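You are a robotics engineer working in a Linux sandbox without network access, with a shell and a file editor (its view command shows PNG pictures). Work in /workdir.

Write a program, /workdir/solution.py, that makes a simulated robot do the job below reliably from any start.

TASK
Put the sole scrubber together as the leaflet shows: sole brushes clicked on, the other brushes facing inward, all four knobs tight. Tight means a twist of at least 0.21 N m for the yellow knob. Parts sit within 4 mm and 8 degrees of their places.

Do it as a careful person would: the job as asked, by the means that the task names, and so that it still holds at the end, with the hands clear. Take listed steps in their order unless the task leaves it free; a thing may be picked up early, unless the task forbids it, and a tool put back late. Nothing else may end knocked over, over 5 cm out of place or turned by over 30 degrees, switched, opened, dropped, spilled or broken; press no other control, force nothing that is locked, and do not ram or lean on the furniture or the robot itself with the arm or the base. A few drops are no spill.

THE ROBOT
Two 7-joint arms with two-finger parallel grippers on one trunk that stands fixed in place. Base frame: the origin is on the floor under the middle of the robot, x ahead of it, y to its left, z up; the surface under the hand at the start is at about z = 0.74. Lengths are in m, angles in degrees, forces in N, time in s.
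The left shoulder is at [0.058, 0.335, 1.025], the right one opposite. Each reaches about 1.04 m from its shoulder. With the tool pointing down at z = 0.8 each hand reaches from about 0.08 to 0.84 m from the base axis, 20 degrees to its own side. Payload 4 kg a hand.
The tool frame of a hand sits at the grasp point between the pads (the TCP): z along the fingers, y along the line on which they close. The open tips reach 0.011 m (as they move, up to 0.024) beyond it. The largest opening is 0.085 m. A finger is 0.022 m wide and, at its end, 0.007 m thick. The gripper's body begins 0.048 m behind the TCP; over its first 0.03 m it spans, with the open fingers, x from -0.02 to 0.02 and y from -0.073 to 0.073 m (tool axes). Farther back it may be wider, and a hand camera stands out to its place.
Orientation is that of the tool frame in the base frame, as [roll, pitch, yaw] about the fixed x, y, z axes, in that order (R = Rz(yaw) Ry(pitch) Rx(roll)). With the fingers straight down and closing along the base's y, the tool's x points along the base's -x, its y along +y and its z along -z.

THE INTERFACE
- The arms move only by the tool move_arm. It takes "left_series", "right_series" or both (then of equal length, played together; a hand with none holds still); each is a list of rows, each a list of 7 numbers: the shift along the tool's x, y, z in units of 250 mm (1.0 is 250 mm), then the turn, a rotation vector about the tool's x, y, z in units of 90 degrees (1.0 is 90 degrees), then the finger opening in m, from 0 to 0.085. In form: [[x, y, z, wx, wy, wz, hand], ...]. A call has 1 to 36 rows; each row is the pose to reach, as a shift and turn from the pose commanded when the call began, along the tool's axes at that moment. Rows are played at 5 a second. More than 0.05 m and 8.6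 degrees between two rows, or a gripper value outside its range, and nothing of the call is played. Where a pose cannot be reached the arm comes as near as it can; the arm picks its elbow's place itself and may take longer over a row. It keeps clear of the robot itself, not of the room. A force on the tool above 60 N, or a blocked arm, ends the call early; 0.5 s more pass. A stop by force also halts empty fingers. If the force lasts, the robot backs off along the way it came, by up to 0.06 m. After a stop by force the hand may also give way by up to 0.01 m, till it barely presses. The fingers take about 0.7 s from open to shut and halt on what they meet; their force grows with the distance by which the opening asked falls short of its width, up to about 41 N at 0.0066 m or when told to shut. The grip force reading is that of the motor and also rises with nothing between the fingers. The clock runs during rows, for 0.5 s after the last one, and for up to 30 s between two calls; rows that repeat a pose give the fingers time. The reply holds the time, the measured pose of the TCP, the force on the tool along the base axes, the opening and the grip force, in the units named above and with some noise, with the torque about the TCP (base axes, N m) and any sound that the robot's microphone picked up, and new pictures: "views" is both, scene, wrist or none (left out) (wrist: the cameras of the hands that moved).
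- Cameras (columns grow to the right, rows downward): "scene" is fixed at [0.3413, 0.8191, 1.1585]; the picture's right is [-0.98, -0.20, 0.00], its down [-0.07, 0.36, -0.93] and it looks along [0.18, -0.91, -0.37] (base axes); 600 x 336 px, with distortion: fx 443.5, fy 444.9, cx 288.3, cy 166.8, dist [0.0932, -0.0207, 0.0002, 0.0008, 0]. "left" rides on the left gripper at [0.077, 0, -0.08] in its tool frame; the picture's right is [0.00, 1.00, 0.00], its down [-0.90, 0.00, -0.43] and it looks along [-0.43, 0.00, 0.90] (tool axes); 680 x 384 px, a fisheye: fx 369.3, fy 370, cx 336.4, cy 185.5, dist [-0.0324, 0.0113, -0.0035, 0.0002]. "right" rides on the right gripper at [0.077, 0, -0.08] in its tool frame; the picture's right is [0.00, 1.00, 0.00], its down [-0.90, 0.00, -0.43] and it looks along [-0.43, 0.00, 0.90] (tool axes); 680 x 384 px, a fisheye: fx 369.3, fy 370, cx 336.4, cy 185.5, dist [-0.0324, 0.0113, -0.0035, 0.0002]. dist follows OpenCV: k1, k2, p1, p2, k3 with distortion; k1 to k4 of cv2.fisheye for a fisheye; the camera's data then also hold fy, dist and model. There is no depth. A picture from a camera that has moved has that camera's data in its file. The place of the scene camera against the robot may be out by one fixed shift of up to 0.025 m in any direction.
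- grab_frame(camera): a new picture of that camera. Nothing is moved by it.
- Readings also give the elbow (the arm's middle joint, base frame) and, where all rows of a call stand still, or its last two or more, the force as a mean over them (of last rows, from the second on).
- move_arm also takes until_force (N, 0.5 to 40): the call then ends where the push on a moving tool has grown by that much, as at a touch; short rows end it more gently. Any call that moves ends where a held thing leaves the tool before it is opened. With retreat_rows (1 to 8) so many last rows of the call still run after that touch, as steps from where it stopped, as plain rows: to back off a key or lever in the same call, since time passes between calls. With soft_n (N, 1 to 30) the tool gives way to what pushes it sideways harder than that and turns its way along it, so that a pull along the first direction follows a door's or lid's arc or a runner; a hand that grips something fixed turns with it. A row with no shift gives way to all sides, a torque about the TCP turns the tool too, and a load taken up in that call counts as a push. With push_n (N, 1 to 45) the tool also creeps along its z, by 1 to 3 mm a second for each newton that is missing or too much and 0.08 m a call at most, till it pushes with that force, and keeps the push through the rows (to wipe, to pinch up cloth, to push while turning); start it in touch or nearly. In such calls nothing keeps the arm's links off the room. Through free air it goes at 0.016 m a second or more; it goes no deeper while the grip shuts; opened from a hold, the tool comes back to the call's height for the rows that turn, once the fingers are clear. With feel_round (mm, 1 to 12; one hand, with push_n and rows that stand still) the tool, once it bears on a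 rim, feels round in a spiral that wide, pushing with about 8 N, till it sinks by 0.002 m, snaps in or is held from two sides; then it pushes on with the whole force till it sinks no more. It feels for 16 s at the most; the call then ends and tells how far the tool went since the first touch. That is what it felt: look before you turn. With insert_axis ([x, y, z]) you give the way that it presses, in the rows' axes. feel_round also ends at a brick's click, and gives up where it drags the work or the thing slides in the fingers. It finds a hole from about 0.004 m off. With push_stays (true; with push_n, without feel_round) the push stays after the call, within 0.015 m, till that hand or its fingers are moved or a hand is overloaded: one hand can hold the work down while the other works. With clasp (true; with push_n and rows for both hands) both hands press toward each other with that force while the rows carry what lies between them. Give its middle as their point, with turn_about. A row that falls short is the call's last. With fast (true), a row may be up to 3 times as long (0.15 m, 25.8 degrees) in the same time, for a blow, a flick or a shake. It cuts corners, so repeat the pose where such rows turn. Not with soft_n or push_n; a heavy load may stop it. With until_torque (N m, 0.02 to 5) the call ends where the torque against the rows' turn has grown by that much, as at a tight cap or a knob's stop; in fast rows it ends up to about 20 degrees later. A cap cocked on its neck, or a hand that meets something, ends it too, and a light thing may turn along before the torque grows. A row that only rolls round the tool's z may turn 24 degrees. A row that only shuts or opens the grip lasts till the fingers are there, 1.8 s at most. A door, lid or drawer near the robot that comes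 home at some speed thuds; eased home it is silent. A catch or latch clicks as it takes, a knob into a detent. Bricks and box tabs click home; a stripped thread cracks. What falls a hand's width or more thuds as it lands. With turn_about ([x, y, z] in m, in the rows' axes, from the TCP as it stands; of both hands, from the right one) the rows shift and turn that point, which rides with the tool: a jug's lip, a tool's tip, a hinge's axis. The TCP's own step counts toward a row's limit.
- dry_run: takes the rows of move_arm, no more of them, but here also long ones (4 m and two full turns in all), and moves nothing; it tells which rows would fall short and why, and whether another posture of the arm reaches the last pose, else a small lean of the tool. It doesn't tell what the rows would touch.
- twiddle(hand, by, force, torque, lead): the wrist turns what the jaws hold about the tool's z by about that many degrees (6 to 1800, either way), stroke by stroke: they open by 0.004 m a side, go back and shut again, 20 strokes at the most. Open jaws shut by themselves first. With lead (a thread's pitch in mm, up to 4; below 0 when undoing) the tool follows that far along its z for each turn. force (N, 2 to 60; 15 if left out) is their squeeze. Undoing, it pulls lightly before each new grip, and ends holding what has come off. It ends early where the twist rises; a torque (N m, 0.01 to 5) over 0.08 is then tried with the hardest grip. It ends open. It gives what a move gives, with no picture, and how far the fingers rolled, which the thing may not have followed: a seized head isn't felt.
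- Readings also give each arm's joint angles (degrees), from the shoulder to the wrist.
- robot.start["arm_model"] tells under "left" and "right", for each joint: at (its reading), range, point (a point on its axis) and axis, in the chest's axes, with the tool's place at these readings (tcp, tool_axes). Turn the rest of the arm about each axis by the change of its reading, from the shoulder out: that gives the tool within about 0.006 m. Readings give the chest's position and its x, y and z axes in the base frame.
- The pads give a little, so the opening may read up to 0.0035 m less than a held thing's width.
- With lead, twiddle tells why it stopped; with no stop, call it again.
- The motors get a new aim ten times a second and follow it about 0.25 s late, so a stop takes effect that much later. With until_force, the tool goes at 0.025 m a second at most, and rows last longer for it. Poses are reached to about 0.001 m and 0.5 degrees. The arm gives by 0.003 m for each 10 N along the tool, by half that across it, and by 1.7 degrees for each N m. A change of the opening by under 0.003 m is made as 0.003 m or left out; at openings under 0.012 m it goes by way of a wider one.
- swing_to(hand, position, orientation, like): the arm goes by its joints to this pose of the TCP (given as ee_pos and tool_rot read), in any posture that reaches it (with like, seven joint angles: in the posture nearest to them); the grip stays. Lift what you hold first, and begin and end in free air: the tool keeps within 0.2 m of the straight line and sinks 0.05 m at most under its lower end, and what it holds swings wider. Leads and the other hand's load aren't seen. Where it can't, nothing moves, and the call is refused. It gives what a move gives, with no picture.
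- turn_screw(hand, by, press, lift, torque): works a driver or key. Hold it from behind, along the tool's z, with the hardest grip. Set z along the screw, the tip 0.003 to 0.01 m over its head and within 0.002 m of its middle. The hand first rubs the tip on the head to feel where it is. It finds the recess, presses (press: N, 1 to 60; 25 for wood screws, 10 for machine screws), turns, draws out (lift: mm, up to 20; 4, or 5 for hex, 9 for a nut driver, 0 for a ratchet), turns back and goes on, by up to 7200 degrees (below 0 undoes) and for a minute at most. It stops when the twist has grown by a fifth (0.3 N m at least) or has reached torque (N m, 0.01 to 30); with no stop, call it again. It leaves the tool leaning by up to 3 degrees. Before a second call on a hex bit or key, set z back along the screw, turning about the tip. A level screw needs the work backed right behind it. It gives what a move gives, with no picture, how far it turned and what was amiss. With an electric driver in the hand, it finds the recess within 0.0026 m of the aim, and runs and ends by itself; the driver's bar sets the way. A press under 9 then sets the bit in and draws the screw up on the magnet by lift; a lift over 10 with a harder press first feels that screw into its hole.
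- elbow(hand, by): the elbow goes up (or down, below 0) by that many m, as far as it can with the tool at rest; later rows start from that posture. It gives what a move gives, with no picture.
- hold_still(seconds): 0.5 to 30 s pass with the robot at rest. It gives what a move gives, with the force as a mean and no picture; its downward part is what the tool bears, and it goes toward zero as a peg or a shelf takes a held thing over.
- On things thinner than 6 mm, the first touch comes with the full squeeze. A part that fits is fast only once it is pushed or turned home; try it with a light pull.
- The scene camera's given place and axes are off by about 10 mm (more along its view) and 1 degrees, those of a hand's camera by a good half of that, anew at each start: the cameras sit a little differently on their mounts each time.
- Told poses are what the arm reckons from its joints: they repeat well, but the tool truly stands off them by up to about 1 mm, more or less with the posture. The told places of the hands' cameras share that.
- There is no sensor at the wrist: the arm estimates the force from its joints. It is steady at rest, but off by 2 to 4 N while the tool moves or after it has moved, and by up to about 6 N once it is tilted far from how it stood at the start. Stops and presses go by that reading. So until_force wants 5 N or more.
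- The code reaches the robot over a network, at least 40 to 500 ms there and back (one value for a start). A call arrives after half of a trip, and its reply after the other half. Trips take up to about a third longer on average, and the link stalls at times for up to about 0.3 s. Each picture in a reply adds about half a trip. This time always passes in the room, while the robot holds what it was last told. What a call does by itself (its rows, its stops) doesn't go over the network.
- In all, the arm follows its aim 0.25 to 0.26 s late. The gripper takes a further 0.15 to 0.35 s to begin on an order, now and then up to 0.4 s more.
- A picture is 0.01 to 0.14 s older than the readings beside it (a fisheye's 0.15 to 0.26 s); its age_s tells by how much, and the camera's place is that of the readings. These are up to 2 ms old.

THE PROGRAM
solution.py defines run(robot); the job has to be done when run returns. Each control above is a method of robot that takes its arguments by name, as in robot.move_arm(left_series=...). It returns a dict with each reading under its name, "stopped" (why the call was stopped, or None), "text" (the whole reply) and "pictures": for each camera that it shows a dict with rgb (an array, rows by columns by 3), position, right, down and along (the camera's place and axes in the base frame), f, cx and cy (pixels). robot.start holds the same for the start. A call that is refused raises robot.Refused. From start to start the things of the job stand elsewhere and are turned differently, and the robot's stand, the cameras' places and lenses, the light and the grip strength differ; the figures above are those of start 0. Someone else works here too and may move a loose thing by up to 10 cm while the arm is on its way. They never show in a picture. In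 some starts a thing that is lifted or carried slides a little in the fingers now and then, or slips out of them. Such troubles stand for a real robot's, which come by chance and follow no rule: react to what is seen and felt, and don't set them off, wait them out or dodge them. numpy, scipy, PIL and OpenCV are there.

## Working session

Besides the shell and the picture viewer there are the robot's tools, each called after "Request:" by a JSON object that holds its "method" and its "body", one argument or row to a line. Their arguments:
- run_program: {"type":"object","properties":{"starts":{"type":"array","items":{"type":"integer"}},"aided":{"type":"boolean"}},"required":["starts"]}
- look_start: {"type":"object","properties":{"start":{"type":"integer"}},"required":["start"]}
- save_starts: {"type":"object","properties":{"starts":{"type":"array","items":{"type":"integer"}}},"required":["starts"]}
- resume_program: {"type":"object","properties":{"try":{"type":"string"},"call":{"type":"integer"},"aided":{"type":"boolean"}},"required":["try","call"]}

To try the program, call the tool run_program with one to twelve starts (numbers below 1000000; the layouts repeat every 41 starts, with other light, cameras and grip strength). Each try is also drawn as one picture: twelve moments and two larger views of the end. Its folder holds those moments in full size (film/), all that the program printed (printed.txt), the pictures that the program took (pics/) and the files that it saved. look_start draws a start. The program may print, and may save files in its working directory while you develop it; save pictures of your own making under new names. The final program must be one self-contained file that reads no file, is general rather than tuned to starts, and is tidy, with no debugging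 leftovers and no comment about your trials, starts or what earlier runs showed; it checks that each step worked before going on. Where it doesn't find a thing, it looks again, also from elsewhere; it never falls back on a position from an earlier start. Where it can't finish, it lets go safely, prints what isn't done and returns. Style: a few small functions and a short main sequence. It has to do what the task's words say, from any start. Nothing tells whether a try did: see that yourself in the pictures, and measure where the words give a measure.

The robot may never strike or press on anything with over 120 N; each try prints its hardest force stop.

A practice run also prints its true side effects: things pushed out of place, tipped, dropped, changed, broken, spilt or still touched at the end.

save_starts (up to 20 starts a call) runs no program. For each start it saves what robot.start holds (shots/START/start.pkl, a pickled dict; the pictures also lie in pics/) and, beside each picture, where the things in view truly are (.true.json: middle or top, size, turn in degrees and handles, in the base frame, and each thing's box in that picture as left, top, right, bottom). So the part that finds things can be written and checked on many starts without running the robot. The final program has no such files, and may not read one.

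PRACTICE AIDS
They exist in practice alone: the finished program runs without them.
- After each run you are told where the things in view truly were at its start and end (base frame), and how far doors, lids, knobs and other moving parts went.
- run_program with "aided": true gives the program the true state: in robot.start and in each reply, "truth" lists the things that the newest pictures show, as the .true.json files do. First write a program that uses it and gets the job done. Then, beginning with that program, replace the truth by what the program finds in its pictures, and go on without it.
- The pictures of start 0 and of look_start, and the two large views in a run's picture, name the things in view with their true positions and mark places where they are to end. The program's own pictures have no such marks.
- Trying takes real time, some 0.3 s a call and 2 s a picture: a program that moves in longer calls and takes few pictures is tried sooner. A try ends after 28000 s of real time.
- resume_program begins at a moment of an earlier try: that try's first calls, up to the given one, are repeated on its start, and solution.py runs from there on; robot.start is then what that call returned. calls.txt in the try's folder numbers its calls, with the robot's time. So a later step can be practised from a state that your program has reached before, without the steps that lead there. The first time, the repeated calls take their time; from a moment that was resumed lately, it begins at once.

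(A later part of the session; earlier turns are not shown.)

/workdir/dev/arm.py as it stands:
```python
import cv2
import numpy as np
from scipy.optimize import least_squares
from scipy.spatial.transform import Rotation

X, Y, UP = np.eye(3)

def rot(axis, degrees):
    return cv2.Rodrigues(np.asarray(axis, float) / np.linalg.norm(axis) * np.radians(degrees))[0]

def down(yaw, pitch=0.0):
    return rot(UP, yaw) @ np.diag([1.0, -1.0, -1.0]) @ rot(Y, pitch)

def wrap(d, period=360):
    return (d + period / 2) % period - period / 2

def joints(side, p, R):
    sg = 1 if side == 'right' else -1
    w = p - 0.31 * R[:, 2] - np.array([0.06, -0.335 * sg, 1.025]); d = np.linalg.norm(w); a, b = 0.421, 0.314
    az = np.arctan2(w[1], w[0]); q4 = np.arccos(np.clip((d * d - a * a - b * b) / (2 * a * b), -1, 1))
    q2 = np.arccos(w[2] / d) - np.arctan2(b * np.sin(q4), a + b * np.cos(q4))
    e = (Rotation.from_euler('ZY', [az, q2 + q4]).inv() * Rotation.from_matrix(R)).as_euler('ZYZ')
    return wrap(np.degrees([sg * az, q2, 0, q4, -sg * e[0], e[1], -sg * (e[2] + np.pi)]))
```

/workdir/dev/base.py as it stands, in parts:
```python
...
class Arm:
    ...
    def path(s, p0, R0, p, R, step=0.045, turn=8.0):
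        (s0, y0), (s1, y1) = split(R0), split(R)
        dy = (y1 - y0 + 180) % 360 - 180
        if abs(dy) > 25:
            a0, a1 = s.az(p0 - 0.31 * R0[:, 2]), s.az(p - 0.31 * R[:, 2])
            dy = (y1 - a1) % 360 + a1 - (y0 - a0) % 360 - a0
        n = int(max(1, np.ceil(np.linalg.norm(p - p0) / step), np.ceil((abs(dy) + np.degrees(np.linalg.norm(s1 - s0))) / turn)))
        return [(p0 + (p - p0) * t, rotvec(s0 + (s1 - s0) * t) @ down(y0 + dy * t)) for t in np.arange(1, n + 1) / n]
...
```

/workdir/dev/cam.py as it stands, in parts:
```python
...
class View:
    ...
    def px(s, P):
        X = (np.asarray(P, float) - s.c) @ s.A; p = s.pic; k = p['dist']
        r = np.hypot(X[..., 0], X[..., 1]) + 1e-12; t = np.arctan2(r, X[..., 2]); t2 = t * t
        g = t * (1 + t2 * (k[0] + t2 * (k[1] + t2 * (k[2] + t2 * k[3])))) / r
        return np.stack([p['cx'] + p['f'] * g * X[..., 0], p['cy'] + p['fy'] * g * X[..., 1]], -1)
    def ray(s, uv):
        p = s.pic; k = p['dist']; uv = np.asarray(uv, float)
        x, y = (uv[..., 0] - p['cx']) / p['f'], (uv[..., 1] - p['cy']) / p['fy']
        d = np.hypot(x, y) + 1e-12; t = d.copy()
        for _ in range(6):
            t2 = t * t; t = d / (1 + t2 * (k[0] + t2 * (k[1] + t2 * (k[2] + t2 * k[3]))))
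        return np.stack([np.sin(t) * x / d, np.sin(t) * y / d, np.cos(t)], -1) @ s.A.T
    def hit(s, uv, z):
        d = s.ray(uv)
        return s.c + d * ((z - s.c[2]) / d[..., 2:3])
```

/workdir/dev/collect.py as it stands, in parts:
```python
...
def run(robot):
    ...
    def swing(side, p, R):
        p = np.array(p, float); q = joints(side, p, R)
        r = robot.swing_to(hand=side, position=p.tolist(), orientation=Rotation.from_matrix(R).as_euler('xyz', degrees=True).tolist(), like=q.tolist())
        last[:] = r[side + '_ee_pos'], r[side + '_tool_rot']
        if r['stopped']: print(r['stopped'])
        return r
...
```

View /workdir/dev/a.png

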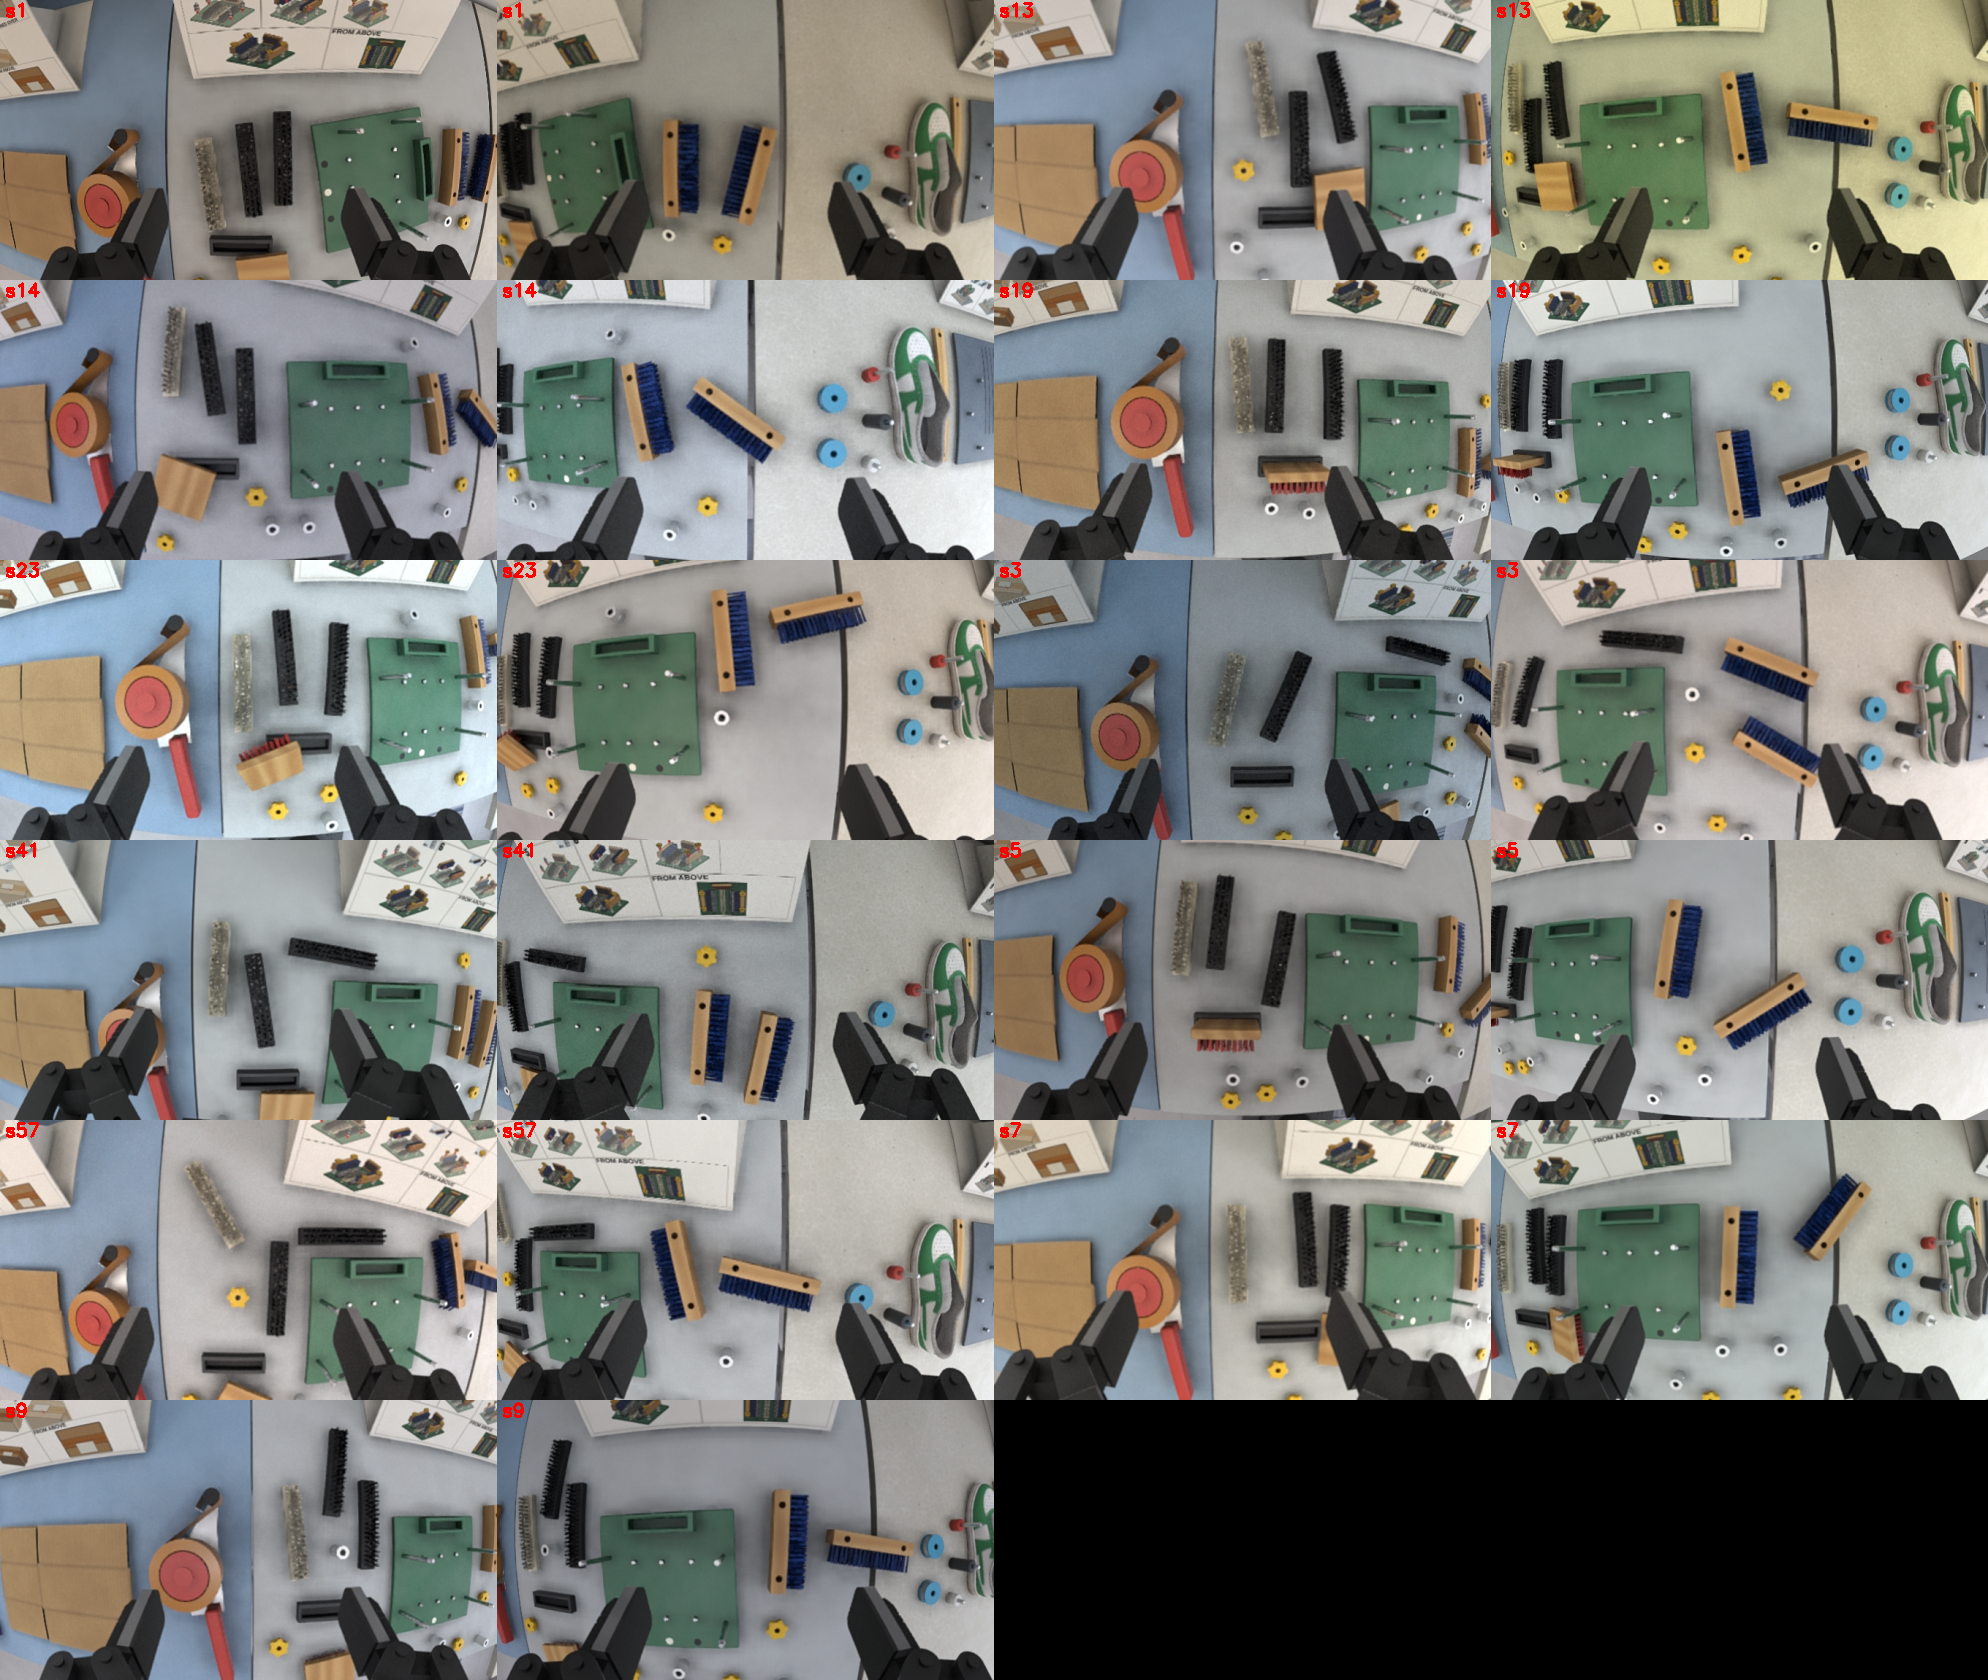

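```bash
cd /workdir; cat > dev/t3.py <<'EOF'
import pickle,glob,cv2,numpy as np,sys
sys.path.insert(0,'dev')
from cam import View
from arm import *
S={}
def add(k,v,P,lab):
    uv=v.px(P); u=np.round(uv).astype(int)
    ok=(u[:,0]>5)&(u[:,0]<675)&(u[:,1]>5)&(u[:,1]<230)
    if ok.all(): S.setdefault(k,[]).append(np.median(lab[u[:,1],u[:,0]],0))
for f in sorted(glob.glob('data/*.pkl')):
    D=pickle.load(open(f,'rb'))
    for side in('left','right'):
      W=[]
      for d in D:
        if d['side']!=side: continue
        v=View(d); img=np.log(cv2.GaussianBlur(d['rgb'],(0,0),.8).astype(np.float32)+10)
        g=np.mgrid[0:384:4,0:680:4]; uv=np.stack([g[1],g[0]],-1); P=v.hit(uv,.74)
        m=(abs(P[...,0]-.62)<.2)&(abs(P[...,1]+.03)<.27)&(v.ray(uv)[...,2]<0)
        c=img[::4,::4][m]; c=c[c.min(1)>np.percentile(c.min(1),60)]; w=np.median(c,0); W.append(w)
        n=img-w; lab=np.stack([n.mean(2),n[...,0]-n[...,1],n[...,2]-n[...,1]],-1)
        for t in d['truth']:
            T=lambda L:np.array(t['centre'])+np.array(L)@rot(UP,t['yaw']).T
            N=t['name']; ln=np.linspace(-.05,.05,21)
            if 'base' in N: add('green',v,T([[x,-.012,-.038] for x in ln]),lab)
            if 'sole' in N: add(N,v,T([[0,x,.01] for x in ln]),lab)
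            if 'side' in N: add('blue',v,T([[.011,x,.018] for x in ln]),lab); add('sidewood',v,T([[-.014,x*.6,.02] for x in ln]),lab)
            if 'toe' in N and t['tilt']>85: add('toewood',v,T([[x*.5,0,.016] for x in ln]),lab)
            if 'knob' in N: add('yellow',v,T([[.009*np.cos(a),.009*np.sin(a),.01] for a in range(19)]),lab)
            if 'tape' in N and abs(P[...,1]).size: add('bluetable',v,np.array([[t['centre'][0]+.2+x*.2,t['centre'][1]-.02,.74] for x in ln]),lab)
      W=np.array(W); print(f,side,np.exp(W.mean(0)).round(),'L',(W.mean(1)-W.mean()).round(2),'a',np.ptp(W[:,0]-W[:,1]).round(3),'b',np.ptp(W[:,2]-W[:,1]).round(3))
for k,v in S.items(): print(k,len(v),'\n',np.percentile(v,[2,15,50,85,98],axis=0).T.round(2).tolist())
EOF
python3 dev/t3.py
```

```text
data/s1.pkl left [169. 165. 159.] L [ 0.03 -0.01 -0.03  0.    0.02  0.05 -0.04 -0.13  0.09] a 0.013 b 0.026
data/s1.pkl right [158. 153. 141.] L [ 0.06 -0.01 -0.06  0.04 -0.13  0.05  0.05] a 0.019 b 0.016
data/s13.pkl left [174. 174. 174.] L [ 0.15  0.02 -0.02 -0.02  0.02  0.12 -0.13 -0.1  -0.04] a 0.019 b 0.03
data/s13.pkl right [187. 187. 150.] L [ 0.04 -0.01 -0.01  0.   -0.05  0.06 -0.04] a 0.006 b 0.007
data/s14.pkl left [166. 169. 178.] L [ 0.09 -0.01 -0.04  0.07 -0.04  0.06 -0.11 -0.11  0.09] a 0.009 b 0.009
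data/s14.pkl right [194. 203. 212.] L [ 0.06  0.   -0.04  0.01 -0.11  0.02  0.06] a 0.005 b 0.013
data/s19.pkl left [188. 188. 185.] L [ 0.14 -0.05 -0.01  0.04  0.    0.01  0.03 -0.16  0.  ] a 0.012 b 0.015
data/s19.pkl right [187. 194. 196.] L [ 0.04 -0.05 -0.03 -0.04 -0.04  0.08  0.05] a 0.011 b 0.007
data/s23.pkl left [203. 216. 221.] L [ 0.08 -0.04  0.03  0.02 -0.02  0.03 -0.14 -0.09  0.14] a 0.011 b 0.012
data/s23.pkl right [186. 181. 176.] L [ 0.1   0.01  0.07  0.07 -0.08 -0.2   0.03] a 0.025 b 0.061
data/s3.pkl left [138. 148. 154.] L [ 0.03 -0.   -0.03  0.08 -0.06 -0.05 -0.01  0.04] a 0.008 b 0.012
data/s3.pkl right [190. 184. 181.] L [ 0.08 -0.04 -0.   -0.08 -0.   -0.11  0.05  0.11  0.  ] a 0.007 b 0.018
data/s41.pkl left [170. 175. 176.] L [ 0.05  0.08 -0.05 -0.   -0.08 -0.03  0.08 -0.   -0.05] a 0.041 b 0.053
data/s41.pkl right [161. 165. 167.] L [-0.01  0.01  0.01  0.02 -0.04 -0.02  0.03] a 0.019 b 0.018
data/s5.pkl left [167. 166. 164.] L [ 0.07 -0.08  0.04  0.08  0.04  0.   -0.1  -0.15  0.09] a 0.007 b 0.015
data/s5.pkl right [185. 187. 188.] L [ 0.07 -0.01  0.04 -0.04 -0.13 -0.02  0.09] a 0.006 b 0.006
data/s57.pkl left [176. 173. 172.] L [ 0.06  0.12 -0.05  0.11  0.05 -0.01 -0.14 -0.01 -0.12] a 0.009 b 0.02
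data/s57.pkl right [182. 185. 188.] L [-0.03  0.01 -0.1  -0.06 -0.02  0.12  0.08] a 0.009 b 0.014
data/s7.pkl left [192. 189. 181.] L [ 0.03 -0.01 -0.03  0.06  0.07 -0.1  -0.08  0.06] a 0.011 b 0.024
data/s7.pkl right [175. 180. 177.] L [ 0.1  -0.03 -0.04 -0.   -0.1   0.02  0.05] a 0.019 b 0.015
data/s9.pkl left [172. 175. 180.] L [ 0.13  0.01 -0.02 -0.03 -0.02 -0.05  0.01  0.   -0.03] a 0.006 b 0.007
data/s9.pkl right [154. 156. 161.] L [-0.02 -0.04  0.03  0.03 -0.02  0.03 -0.01] a 0.007 b 0.006
green 85 
 [[-0.64, -0.57, -0.48, -0.39, -0.24], [-0.35, -0.34, -0.3, -0.27, -0.23], [-0.2, -0.19, -0.17, -0.15, -0.1]]
blue 59 
 [[-1.74, -1.59, -1.29, -0.73, -0.23], [-0.46, -0.41, -0.25, -0.09, 0.04], [0.06, 0.3, 0.52, 0.63, 0.67]]
sidewood 66 
 [[-0.35, -0.28, -0.22, -0.12, -0.07], [0.15, 0.21, 0.23, 0.25, 0.26], [-0.38, -0.36, -0.34, -0.3, -0.09]]
black sole brush 105 
 [[-2.04, -1.84, -1.6, -1.35, -0.9], [-0.02, -0.01, 0.01, 0.02, 0.03], [-0.02, 0.0, 0.02, 0.03, 0.05]]
cream sole brush 39 
 [[-0.71, -0.61, -0.56, -0.41, -0.36], [0.03, 0.05, 0.06, 0.07, 0.08], [-0.12, -0.12, -0.11, -0.09, -0.07]]
yellow 198 
 [[-0.5, -0.32, -0.2, -0.11, 0.06], [0.02, 0.14, 0.2, 0.21, 0.22], [-1.03, -0.94, -0.85, -0.53, -0.02]]
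toewood 35 
 [[-0.36, -0.28, -0.2, -0.12, -0.08], [0.21, 0.22, 0.23, 0.24, 0.26], [-0.37, -0.36, -0.35, -0.33, -0.29]]
bluetable 18 
 [[-0.22, -0.19, -0.17, -0.08, -0.05], [-0.14, -0.13, -0.13, -0.12, -0.11], [0.11, 0.12, 0.12, 0.13, 0.14]]
```

```bash
cd /workdir
mkdir -p src; cat > dev/zoom.py <<'EOF'
import pickle,glob,cv2,numpy as np,sys
sys.path.insert(0,'dev')
from cam import View
name=sys.argv[1]; half=int(sys.argv[2]); out=[]
for f in sorted(glob.glob('data/*.pkl')):
    for d in pickle.load(open(f,'rb')):
        if name not in d['tag']: continue
        v=View(d)
        for t in d['truth']:
            if name in t['name']:
                u=v.px(np.array(t['centre'])+[0,0,.01])
                if half<u[0]<680-half and half<u[1]<260:
                    out.append(cv2.resize(cv2.getRectSubPix(d['rgb'][...,::-1].copy(),(2*half,2*half),tuple(map(float,u))),(200,200),interpolation=cv2.INTER_CUBIC))
out=out[:30]
while len(out)%10: out.append(out[0]*0)
cv2.imwrite(sys.argv[3],np.vstack([np.hstack(out[i:i+10]) for i in range(0,len(out),10)]))
EOF
python3 dev/zoom.py sleeve 34 dev/b.png; python3 dev/zoom.py knob 40 dev/c.png; python3 -c "
import cv2,numpy as np
cv2.imwrite('dev/a.png',np.vstack([cv2.imread('dev/b.png'),cv2.imread('dev/c.png')[:200]]))"
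```

```text
(no output)
```

View /workdir/dev/a.png

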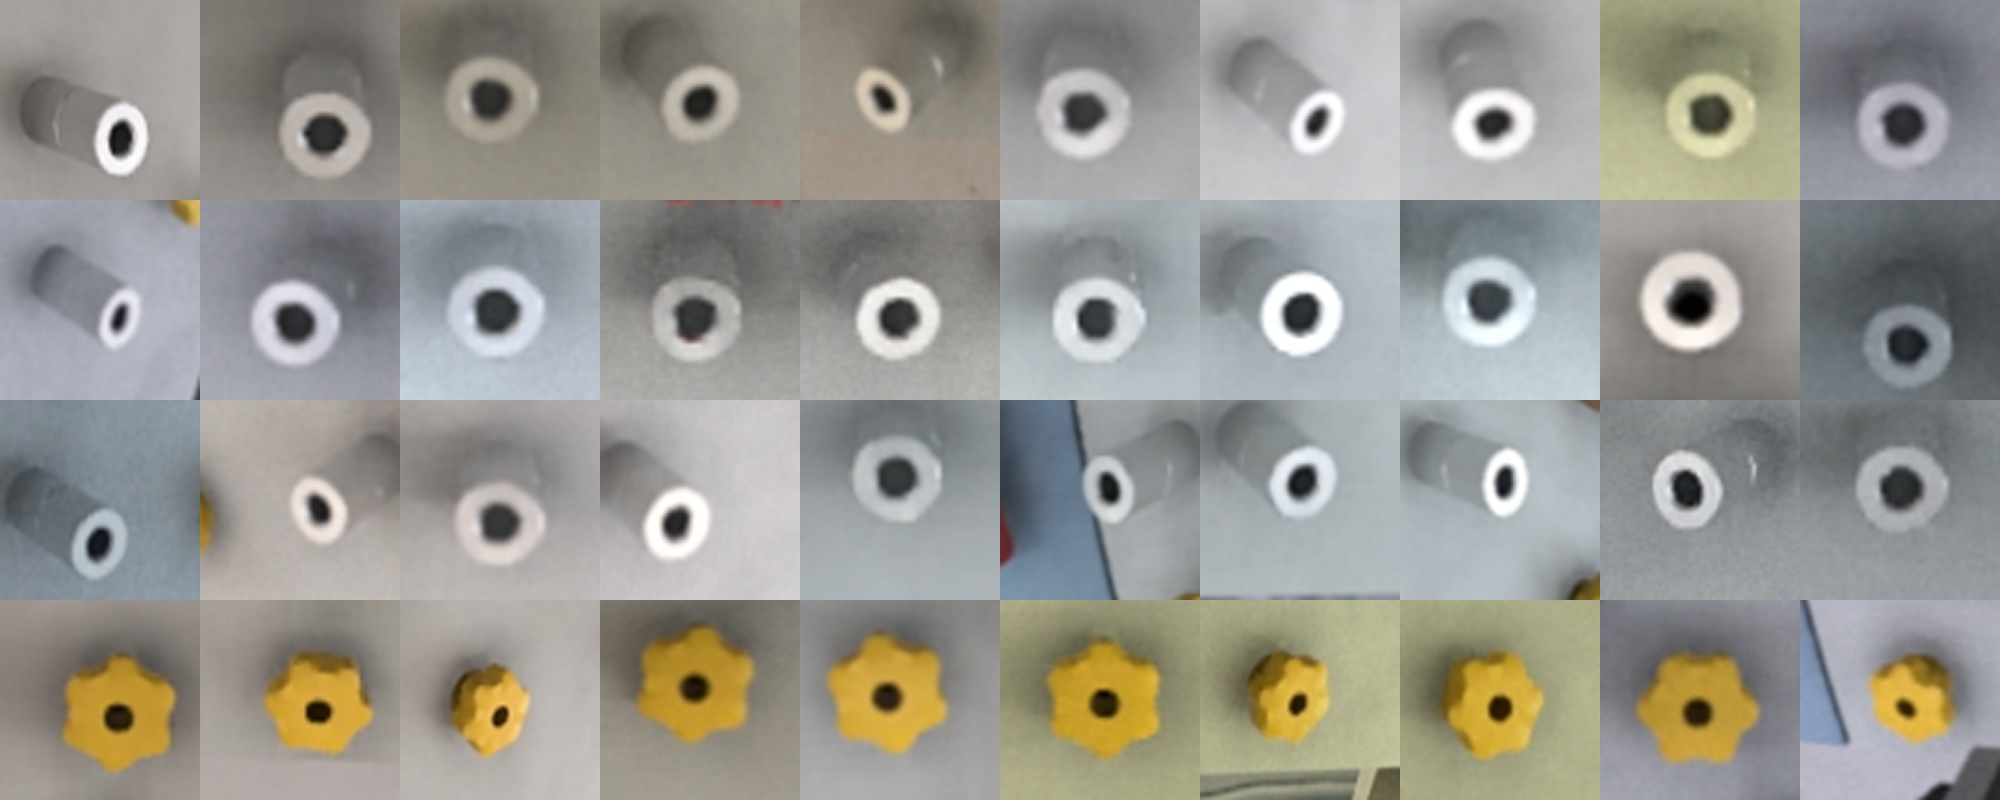

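```bash
cd /workdir; cat > src/a_head.py <<'EOF'
"""Assembles the sole scrubber with two arms, in the order of its leaflet."""
from itertools import product

import cv2
import numpy as np
from scipy.spatial import Delaunay
from scipy.spatial.transform import Rotation

TABLE = 0.74
X, Y, UP = np.eye(3)


class Trouble(Exception):
    """A step did not work out."""


# ---------------------------------------------------------------- geometry

def rot(axis, degrees):
    return cv2.Rodrigues(unit(axis) * np.radians(degrees))[0]


def unit(vector):
    return np.asarray(vector, float) / max(np.linalg.norm(vector), 1e-9)


def pose(position=(0, 0, 0), turn=np.eye(3)):
    matrix = np.eye(4)
    matrix[:3, :3], matrix[:3, 3] = turn, position
    return matrix


def carry(frame, points):
    return np.asarray(points) @ frame[:3, :3].T + frame[:3, 3]


def shifted(frame, shift):
    return pose(frame[:3, 3] + shift, frame[:3, :3])


def turn_between(a, b):
    return np.degrees(np.linalg.norm(cv2.Rodrigues(a[:3, :3].T @ b[:3, :3])[0]))


def gap(a, b):
    return np.linalg.norm(a[:3, 3] - b[:3, 3])


def heading(vector):
    return np.degrees(np.arctan2(vector[1], vector[0]))


def down(yaw, pitch=0.0):
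    """Fingers down, camera on the side of yaw, fingertips leaning toward that side by pitch."""
    return rot(UP, yaw) @ np.diag([1.0, -1.0, -1.0]) @ rot(Y, pitch)


def ramp(value, low, high):
    return np.clip((value - low) / (high - low), 0, 1)


EOF
cat > src/b_parts.py <<'EOF'
# ---------------------------------------------------------------- the parts

class Solid:
    """An upright prism of one colour; sizes and the middle of its underside are in mm."""

    def __init__(self, colour, size, foot=(0, 0, 0), sides=4):
        self.colour, self.half = colour, np.array(size) / 2000
        self.middle = np.array(foot) / 1000 + UP * self.half[2]
        angles = (np.arange(sides) + (sides == 4) / 2) * 2 * np.pi / sides
        ring = np.c_[np.cos(angles), np.sin(angles), 0 * angles] * self.half * (2 ** 0.5 if sides == 4 else 1)
        self.corners = self.middle + np.r_[ring - UP * self.half[2], ring + UP * self.half[2]]
        self.flat = size[2] == 0


def spot(colour, diameter, place):
    return Solid(colour, (diameter, diameter, 0), place, 12)


POSTS = [(x, y) for x in (-94.5, 94.5) for y in (40, -64)]
MODELS = {
    'base': [Solid('green', (225, 220, 14)), Solid('green', (110, 26, 40), (0, 93, 0)),
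             spot('hole', 12, (-47, -98, 14)), spot('hole', 12, (47, -98, 14)), spot('pale', 12, (0, -98, 14)),
             *[Solid(None, (8, 8, 104), (x, y, 0)) for x, y in POSTS]],
    'cream': [Solid('cream', (28, 150, 14)), Solid('cream', (24, 146, 22), (0, 0, 14))],
    'black': [Solid('black', (28, 150, 14)), Solid('black', (24, 146, 22), (0, 0, 14))],
    'toe': [Solid('wood', (90, 12, 85)), Solid('red', (80, 20, 38), (0, -16, 42))],
    'sleeve': [Solid(None, (20, 20, 39), sides=12), spot('bore', 10, (0, 0, 39))],
    'side': [Solid('wood', (22, 148, 40), (-14, 0, 0)), Solid('blue', (28, 138, 34), (11, 0, 3)),
             spot('hole', 10, (-14, -52, 40)), spot('hole', 10, (-14, 52, 40))],
    'knob': [Solid('yellow', (33, 33, 11), (0, 0, 9), 6), Solid('yellow', (20, 20, 9), sides=12),
             spot('hole', 7, (0, 0, 20))],
}
COUNT = {'base': 1, 'cream': 1, 'black': 2, 'toe': 1, 'sleeve': 4, 'side': 2, 'knob': 4}
PERIOD = {'cream': 180, 'black': 180, 'sleeve': 10, 'knob': 60}
RESTS = {'toe': [rot(X, tilt) for tilt in (0, 45, 67, 90)]}
ON_TABLE = np.eye(6)[:, [0, 1, 5]]


class Part:
    def __init__(self, kind, frame):
        self.kind, self.frame, self.solids = kind, frame, MODELS[kind]
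        self.freedom = np.eye(6) if kind == 'toe' else ON_TABLE
        self.match = 0.0
        self.seated = False

    @property
    def corners(self):
        return carry(self.frame, np.vstack([solid.corners for solid in self.solids]))

    @property
    def middle(self):
        corners = self.corners
        return (corners.min(0) + corners.max(0)) / 2


def resting(kind, turn, place):
    """A part turned like that, lying on the table with its middle over place."""
    part = Part(kind, pose(turn=turn))
    part.frame[:3, 3] = *(place[:2] - part.middle[:2]), TABLE - part.corners[:, 2].min()
    return part


def hand_boxes(opening):
    """Middles and half sizes of boxes round a gripper, in its tool frame."""
    w, tip = opening / 2, finger_reach(opening)
    finger = [(0.011, w, w + 0.008, tip - 0.02, tip), (0.012, w, w + 0.016, tip - 0.04, tip - 0.02),
              (0.02, w - 0.004, max(w + 0.032, 0.05), tip - 0.06, tip - 0.04)]
    boxes = [(-x, x, side * a, side * b, c, d) for x, a, b, c, d in finger for side in (1, -1)]
    boxes += [(-0.02, 0.02, -max(w + 0.032, 0.063), max(w + 0.032, 0.063), -0.1, tip - 0.06),
              (-0.047, 0.047, -0.047, 0.047, -0.31, -0.068), (0.04, 0.1, -0.025, 0.025, -0.13, -0.068)]
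    boxes = np.array(boxes).reshape(-1, 3, 2)
    return boxes.mean(2), np.ptp(boxes, axis=2) / 2


def finger_reach(opening):
    """How far the fingertips stand beyond the TCP."""
    return 0.057 * np.sqrt(1 - ((opening / 2 - 0.0055) / 0.057) ** 2) - 0.033


EOF
cat > src/c_vision.py <<'EOF'
# ---------------------------------------------------------------- seeing

class Lens:
    """What is learnt about a hand camera: how it sits on its mount, and its colour cast."""

    def __init__(self):
        self.offset, self.white = np.zeros(6), None


class View:
    """One picture of a hand camera, as maps of how much each pixel shows each colour."""

    def __init__(self, picture, lens, tool, opening):
        self.picture, self.lens = picture, lens
        self.told = np.array([picture['right'], picture['down'], picture['along']], float).T
        self.aim()
        self.free = self.beside_fingers(tool, opening)
        self.colours = self.sort_colours()

    def aim(self):
        self.centre = self.picture['position'] + self.told @ self.lens.offset[:3]
        self.axes = self.told @ cv2.Rodrigues(self.lens.offset[3:])[0]

    def pixels(self, points):
        local, pic = (points - self.centre) @ self.axes, self.picture
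        radius = np.hypot(local[..., 0], local[..., 1]) + 1e-9
        angle = np.minimum(np.arctan2(radius, local[..., 2]), 1.5)
        scale = angle * np.polyval([*pic['dist'][::-1], 1], angle * angle) / radius
        return local[..., :2] * scale[..., None] * (pic['f'], pic['fy']) + (pic['cx'], pic['cy'])

    def read(self, image, pixels):
        return cv2.remap(image, pixels.astype(np.float32), None, cv2.INTER_LINEAR)

    def beside_fingers(self, tool, opening):
        free = np.ones(self.picture['rgb'].shape[:2], np.float32)
        corners = np.array(list(product((-1, 0, 1), repeat=3)))
        for middle, half in list(zip(*hand_boxes(opening)))[:7]:
            outline = self.pixels(carry(tool, middle + corners * (half + 0.002)))
            cv2.fillConvexPoly(free, cv2.convexHull(outline.astype(np.int32)), 0)
        return free

    def table_colour(self, logs):
        grid = np.stack(np.meshgrid(np.arange(0.42, 0.8, 0.005), np.arange(-0.3, 0.24, 0.005), TABLE), -1)[:, :, 0]
        pixels = self.pixels(grid)
        seen = self.read(logs, pixels)[self.read(self.free, pixels) == 1]
        return np.median(seen[seen.min(1) >= np.percentile(seen.min(1), 60)], 0)

    def sort_colours(self):
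        rgb = cv2.GaussianBlur(self.picture['rgb'].astype(np.float32) + 10, (0, 0), 0.7)
        logs = np.log(rgb)
        if self.lens.white is None:
            self.lens.white = self.table_colour(logs)
        logs -= self.lens.white
        light, red, blue = logs.mean(2), logs[..., 0] - logs[..., 1], logs[..., 2] - logs[..., 1]
        plain = ramp(np.hypot(red, blue), 0.22, 0.12)
        grey = np.exp(light)
        disc = cv2.getStructuringElement(cv2.MORPH_ELLIPSE, (27, 27))
        hole = ramp(grey / cv2.morphologyEx(grey, cv2.MORPH_CLOSE, disc), 0.85, 0.5)
        smooth_red, smooth_blue = (cv2.GaussianBlur(tint, (0, 0), 1.0) for tint in (red, blue))
        pale = plain * ramp(light, -0.5, -0.2)
        return {
            'green': ramp(-red, 0.06, 0.24) * ramp(-blue, -0.02, 0.06),
            'yellow': ramp(-blue, 0.1, 0.65) * ramp(cv2.erode(blue, np.ones((5, 5))), -0.5, -0.6),
            'wood': ramp(-blue, 0.08, 0.26) * ramp(red, 0.02, 0.12) * ramp(red, 0.5, 0.38) * ramp(blue, -0.68, -0.55),
            'red': ramp(red + blue, 0.15, 0.45) * ramp(red, 0.2, 0.4),
            'blue': ramp(blue, 0.14, 0.34) * ramp(light, -0.3, -0.6),
            'black': ramp(grey, 0.6, 0.3) * plain,
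            'cream': ramp(smooth_red - smooth_blue, 0.04, 0.12) * ramp(np.hypot(red, blue), 0.32, 0.24)
            * ramp(light, 0.15, 0.0),
            'hole': hole,
            'bore': hole * cv2.morphologyEx(pale, cv2.MORPH_CLOSE, disc),
            'pale': pale,
        }


def hidden_by(view, points, frame, solid, behind_too):
    """Which of the points the solid hides from the camera, or stands right behind."""
    inverse = np.linalg.inv(frame)
    start = carry(inverse, view.centre) - solid.middle
    rays = carry(inverse, points) - solid.middle - start + 1e-9
    half = (solid.half - 0.0003) * (1 if len(solid.corners) == 8 else (0.85, 0.85, 1))
    a, b = (-half - start) / rays, (half - start) / rays
    enter, leave = np.minimum(a, b).max(1), np.maximum(a, b).min(1)
    return (enter < leave) & (leave > 0) & ((enter < 0.995) | behind_too)


def outline(view, part, solid, others):
    """Points of the solid's outline that the view shows, with their pixels and outward directions."""
    corners = carry(part.frame, solid.corners)
    local = (corners - view.centre) @ view.axes
    facing = unit(view.centre - corners[0]) @ part.frame[:3, 2]
    if local[:, 2].min() < 0.01 or (solid.flat and facing < 0.3):
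        return np.zeros((0, 3)), np.zeros((0, 2)), np.zeros((0, 2))
    hull = corners[cv2.convexHull((local[:, :2] / local[:, 2:]).astype(np.float32), returnPoints=False).ravel()]
    sides = np.roll(hull, -1, 0) - hull
    counts = np.ceil(np.linalg.norm(sides, axis=1) / 0.004 + 1e-6).astype(int)
    along = np.repeat(sides, counts, 0)
    points = np.repeat(hull, counts, 0) + along * np.concatenate([(np.arange(n) + 0.5) / n for n in counts])[:, None]
    pixels = view.pixels(points)
    outward = (view.pixels(points + along * 0.01) - pixels)[:, ::-1] * (1, -1)
    outward /= np.linalg.norm(outward, axis=1)[:, None] + 1e-9
    shown = view.read(view.free, pixels[:, None] + outward[:, None] * [[-4], [4]]).min(1) == 1
    for other in [part, *(other for other in others if other is not part)]:
        for block in other.solids:
            if shown.any() and not block.flat and not (other is part and block is solid):
                shown &= ~hidden_by(view, points, other.frame, block, block.colour == solid.colour)
    return points[shown], pixels[shown], outward[shown]


def edge_misses(view, part, others, reach):
    """Outline points, their outward directions, and how many pixels farther out the colour really ends."""
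    found = []
    steps = np.arange(-reach - 2, reach + 2.25, 0.5)
    for solid in part.solids:
        points, pixels, outward = outline(view, part, solid, others) if solid.colour else ([], [], [])
        if len(points):
            profile = view.read(view.colours[solid.colour], pixels[:, None] + outward[:, None] * steps[:, None])
            total = np.cumsum(profile, 1)
            drop = (2 * total[:, 4:-4] - total[:, :-8] - total[:, 8:]) / 4
            places = steps[4:-4] + 0.25
            best = np.argmax(drop - 0.2 * np.abs(places) / reach, 1)
            near = np.maximum(drop, 0) ** 4 * (np.abs(places - places[best, None]) < 1.6) + 1e-12
            misses = (near * places).sum(1) / near.sum(1)
            found.append((points, outward, np.where(drop.max(1) > 0.35, misses, np.nan)))
    return [np.concatenate(column) for column in zip(*found)] or [np.zeros((0, 3)), np.zeros((0, 2)), np.zeros(0)]


def fit(parts, views, others=(), lens=None, reaches=(10, 7, 4, 3, 3)):
    """Moves the parts, and the lens if one is given, till their outlines lie on the edges in the views."""
    ends = np.cumsum([6] + [part.freedom.shape[1] for part in parts])
    for reach in reaches:
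        normal, pull = np.eye(ends[-1]) * 300.0, np.zeros(ends[-1])
        for part, first, last in zip(parts, ends, ends[1:]):
            hits = []
            for view in views:
                points, outward, misses = edge_misses(view, part, others, reach)
                hits += list(np.abs(misses) < 1.5)
                good = np.isfinite(misses)
                points, outward, misses = points[good], outward[good], misses[good]
                slope = ((view.pixels(points + np.eye(3)[:, None] * 1e-4) - view.pixels(points)) * outward).sum(2).T / 1e-4
                rows = np.zeros((len(points), ends[-1]))
                rows[:, first:last] = np.c_[slope, np.cross(points - part.frame[:3, 3], slope)] @ part.freedom
                if lens:
                    rows[:, :6] = -np.c_[slope @ view.told, np.cross(points - view.centre, slope) @ view.axes]
                weighted = rows.T / (1 + (misses / (reach / 3)) ** 2)
                normal += weighted @ rows
                pull += weighted @ misses
            part.match, part.shown = np.sum(hits) / max(len(hits), 1), len(hits)
        step = np.linalg.solve(normal, pull)
        for part, first, last in zip(parts, ends, ends[1:]):
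            twist = part.freedom @ step[first:last]
            part.frame = pose(part.frame[:3, 3] + twist[:3], cv2.Rodrigues(twist[3:])[0] @ part.frame[:3, :3])
        if lens:
            lens.offset += step[:6]
            for view in views:
                view.aim()


def top_map(views, colour, height, corner, shape, cell):
    """How much of a colour the views agree on at that height, on a grid, and where they see anything."""
    grid = np.stack(np.meshgrid(*(corner[i] + cell * np.arange(shape[i]) for i in (0, 1)), height, indexing='ij'), -1)
    total = weights = 0
    for view in views:
        pixels, rays = view.pixels(grid[:, :, 0]), view.centre - grid[:, :, 0]
        weight = (view.read(view.free, pixels) == 1) * (rays[..., 2] / np.linalg.norm(rays, axis=2)) ** 4
        total, weights = total + weight * view.read(view.colours[colour], pixels), weights + weight
    return (total / (weights + 1e-6)).astype(np.float32), weights > 0


def stencil(part, colour, cell):
    """Weights for a top map: plus on the part's solids of that colour, minus on a band round them."""
    size = int(np.abs(part.corners[:, :2]).max() / cell) + 6
    inside = np.zeros((2 * size + 1, 2 * size + 1), np.uint8)
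    for solid in part.solids:
        if solid.colour == colour:
            corners = carry(part.frame, solid.corners)[:, 1::-1] / cell + size
            cv2.fillConvexPoly(inside, cv2.convexHull(np.round(corners * 16).astype(np.int32)), 1, shift=4)
    band = cv2.dilate(inside, np.ones((9, 9))) - cv2.dilate(inside, np.ones((3, 3)))
    return (inside / inside.sum() - band / band.sum()).astype(np.float32)


def sightings(kind, views, low, high, limit):
    """Rough poses of parts of a kind between two corners of the table, the likeliest first."""
    cell = {'base': 0.005, 'sleeve': 0.0015}.get(kind, 0.0025)
    shape = np.ceil((np.array(high) - low) / cell).astype(int)
    found = []
    for rest in RESTS.get(kind, [np.eye(3)]):
        model = resting(kind, rest, np.zeros(2))
        solids = [solid for solid in model.solids if solid.colour]
        if kind != 'side':
            solids = solids[:1]
        height = carry(model.frame, solids[0].middle)[2]
        maps = {solid.colour: top_map(views, solid.colour, height, low, shape, cell)[0] for solid in solids[:2]}
        yaws = np.arange(0, PERIOD.get(kind, 360), 10)
        scores = np.array([np.min([cv2.filter2D(top, -1, stencil(resting(kind, rot(UP, yaw) @ rest, np.zeros(2)), colour, cell),
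                                                borderType=cv2.BORDER_CONSTANT) for colour, top in maps.items()], 0)
                           for yaw in yaws])
        for _ in range(limit):
            turn, row, column = np.unravel_index(scores.argmax(), scores.shape)
            if scores.max() < 0.25:
                break
            part = resting(kind, rot(UP, yaws[turn]) @ rest, low + cell * np.array([row, column]))
            part.rough = scores.max()
            found.append(part)
            room = int(0.02 / cell)
            near = np.abs((yaws - yaws[turn] + 180) % 360 - 180) < (45 if kind in ('base', 'toe') else 361)
            scores[near, max(row - room, 0):row + room + 1, max(column - room, 0):column + room + 1] = 0
    return sorted(found, key=lambda part: -part.rough)


EOF
cat > dev/lib.py <<'EOF'
import glob,pickle,time,sys
exec(''.join(open(f).read() for f in sorted(glob.glob('/workdir/src/[a-c]_*.py'))))
np.set_printoptions(precision=4,suppress=True,linewidth=200)
NAMES={'base':'base','cream':'cream','black':'black','toe':'toe','sleeve':'sleeve','side':'side','knob':'knob'}
def kind_of(name):
    for k in NAMES:
        if k in name: return k
def load(f):
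    D=pickle.load(open(f,'rb')); L={s:Lens() for s in('left','right')}; V=[]; T={}
    for d in D:
        v=View(d,L[d['side']],pose(d['p'],Rotation.from_euler('xyz',d['rpy'],degrees=True).as_matrix()),d.get('opening',0.085)); v.side=d['side']; v.tag=d['tag']; V.append(v)
        for t in d['truth']:
            k=kind_of(t['name'])
            if k and not any(o['kind']==k and np.linalg.norm(np.array(o['centre'])-t['centre'])<.01 for o in T.values()): T[len(T)]=dict(t,kind=k)
    return V,L,list(T.values())
LOCAL={k:(lambda c:(c.min(0)+c.max(0))/2)(np.vstack([s.corners for s in m])) for k,m in MODELS.items()}
def true_part(t):
    R=rot(UP,t['yaw'])@rot(X,t['tilt'] if t['kind']=='toe' else 0)
    return Part(t['kind'],pose(np.array(t['centre'])-R@LOCAL[t['kind']],R))
def error(p,T):
    c=carry(p.frame,LOCAL[p.kind]); t=min([t for t in T if t['kind']==p.kind],key=lambda t:np.linalg.norm(t['centre']-c))
    tp=true_part(t); per=PERIOD.get(p.kind,360)
    dy=(heading(p.frame[:3,0])-t['yaw']+per/2)%per-per/2
    return (c-t['centre'])@rot(UP,t['yaw'])*1000, (0 if p.kind=='sleeve' else dy), np.degrees(np.arccos(min(1,p.frame[2,2])))-(t['tilt'] if p.kind=='toe' else 0)
def overlay(v,parts,z=3,reach=4):
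    im=cv2.resize(v.picture['rgb'][...,::-1],None,fx=z,fy=z,interpolation=cv2.INTER_CUBIC)
    im[cv2.resize(v.free,None,fx=z,fy=z)<.5]//=2
    for p in parts:
        P,N,M=edge_misses(v,p,parts,reach); U=v.pixels(P)
        for u,n,m in zip(U,N,M):
            cv2.circle(im,tuple(np.round((u+.5)*z-.5).astype(int)),1,(0,255,0) if abs(m)<1.5 else (0,0,255),-1)
    return im
EOF
cat > dev/t4.py <<'EOF'
exec(open('dev/lib.py').read())
ims=[]
for f in ['data/s13.pkl','data/s3.pkl']:
    V,L,T=load(f); parts=[true_part(t) for t in T]
    for side in L:
        S=[v for v in V if v.side==side]
        for p in parts: p.freedom=np.zeros((6,0))
        t0=time.time(); fit([p for p in parts if p.kind in('base','knob','sleeve')],S,(),L[side],(14,10,7,4,3,3)); print(f,side,L[side].offset*1000,time.time()-t0)
    ims+=[overlay(V[i],parts,1.5) for i in (1,2,-3,5)]
cv2.imwrite('dev/a.png',np.vstack([np.hstack(ims[i:i+2]) for i in range(0,6,2)]))
EOF
python3 dev/t4.py
```

```text
data/s13.pkl left [ 2.6999 -1.3023  3.1381 -3.1685 -0.7023 -4.9464] 0.6446177959442139
data/s13.pkl right [ 0.2412 -1.6075 -5.3554 -5.4706 -4.4993 -5.5689] 0.47408413887023926
data/s3.pkl left [ -3.2449  -8.4179 -12.479   -7.0016   4.6511  -1.7219] 0.7336270809173584
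data/s3.pkl right [  0.6086   0.7614 -20.4424   1.6529   2.3423  -9.4725] 0.7033414840698242
```

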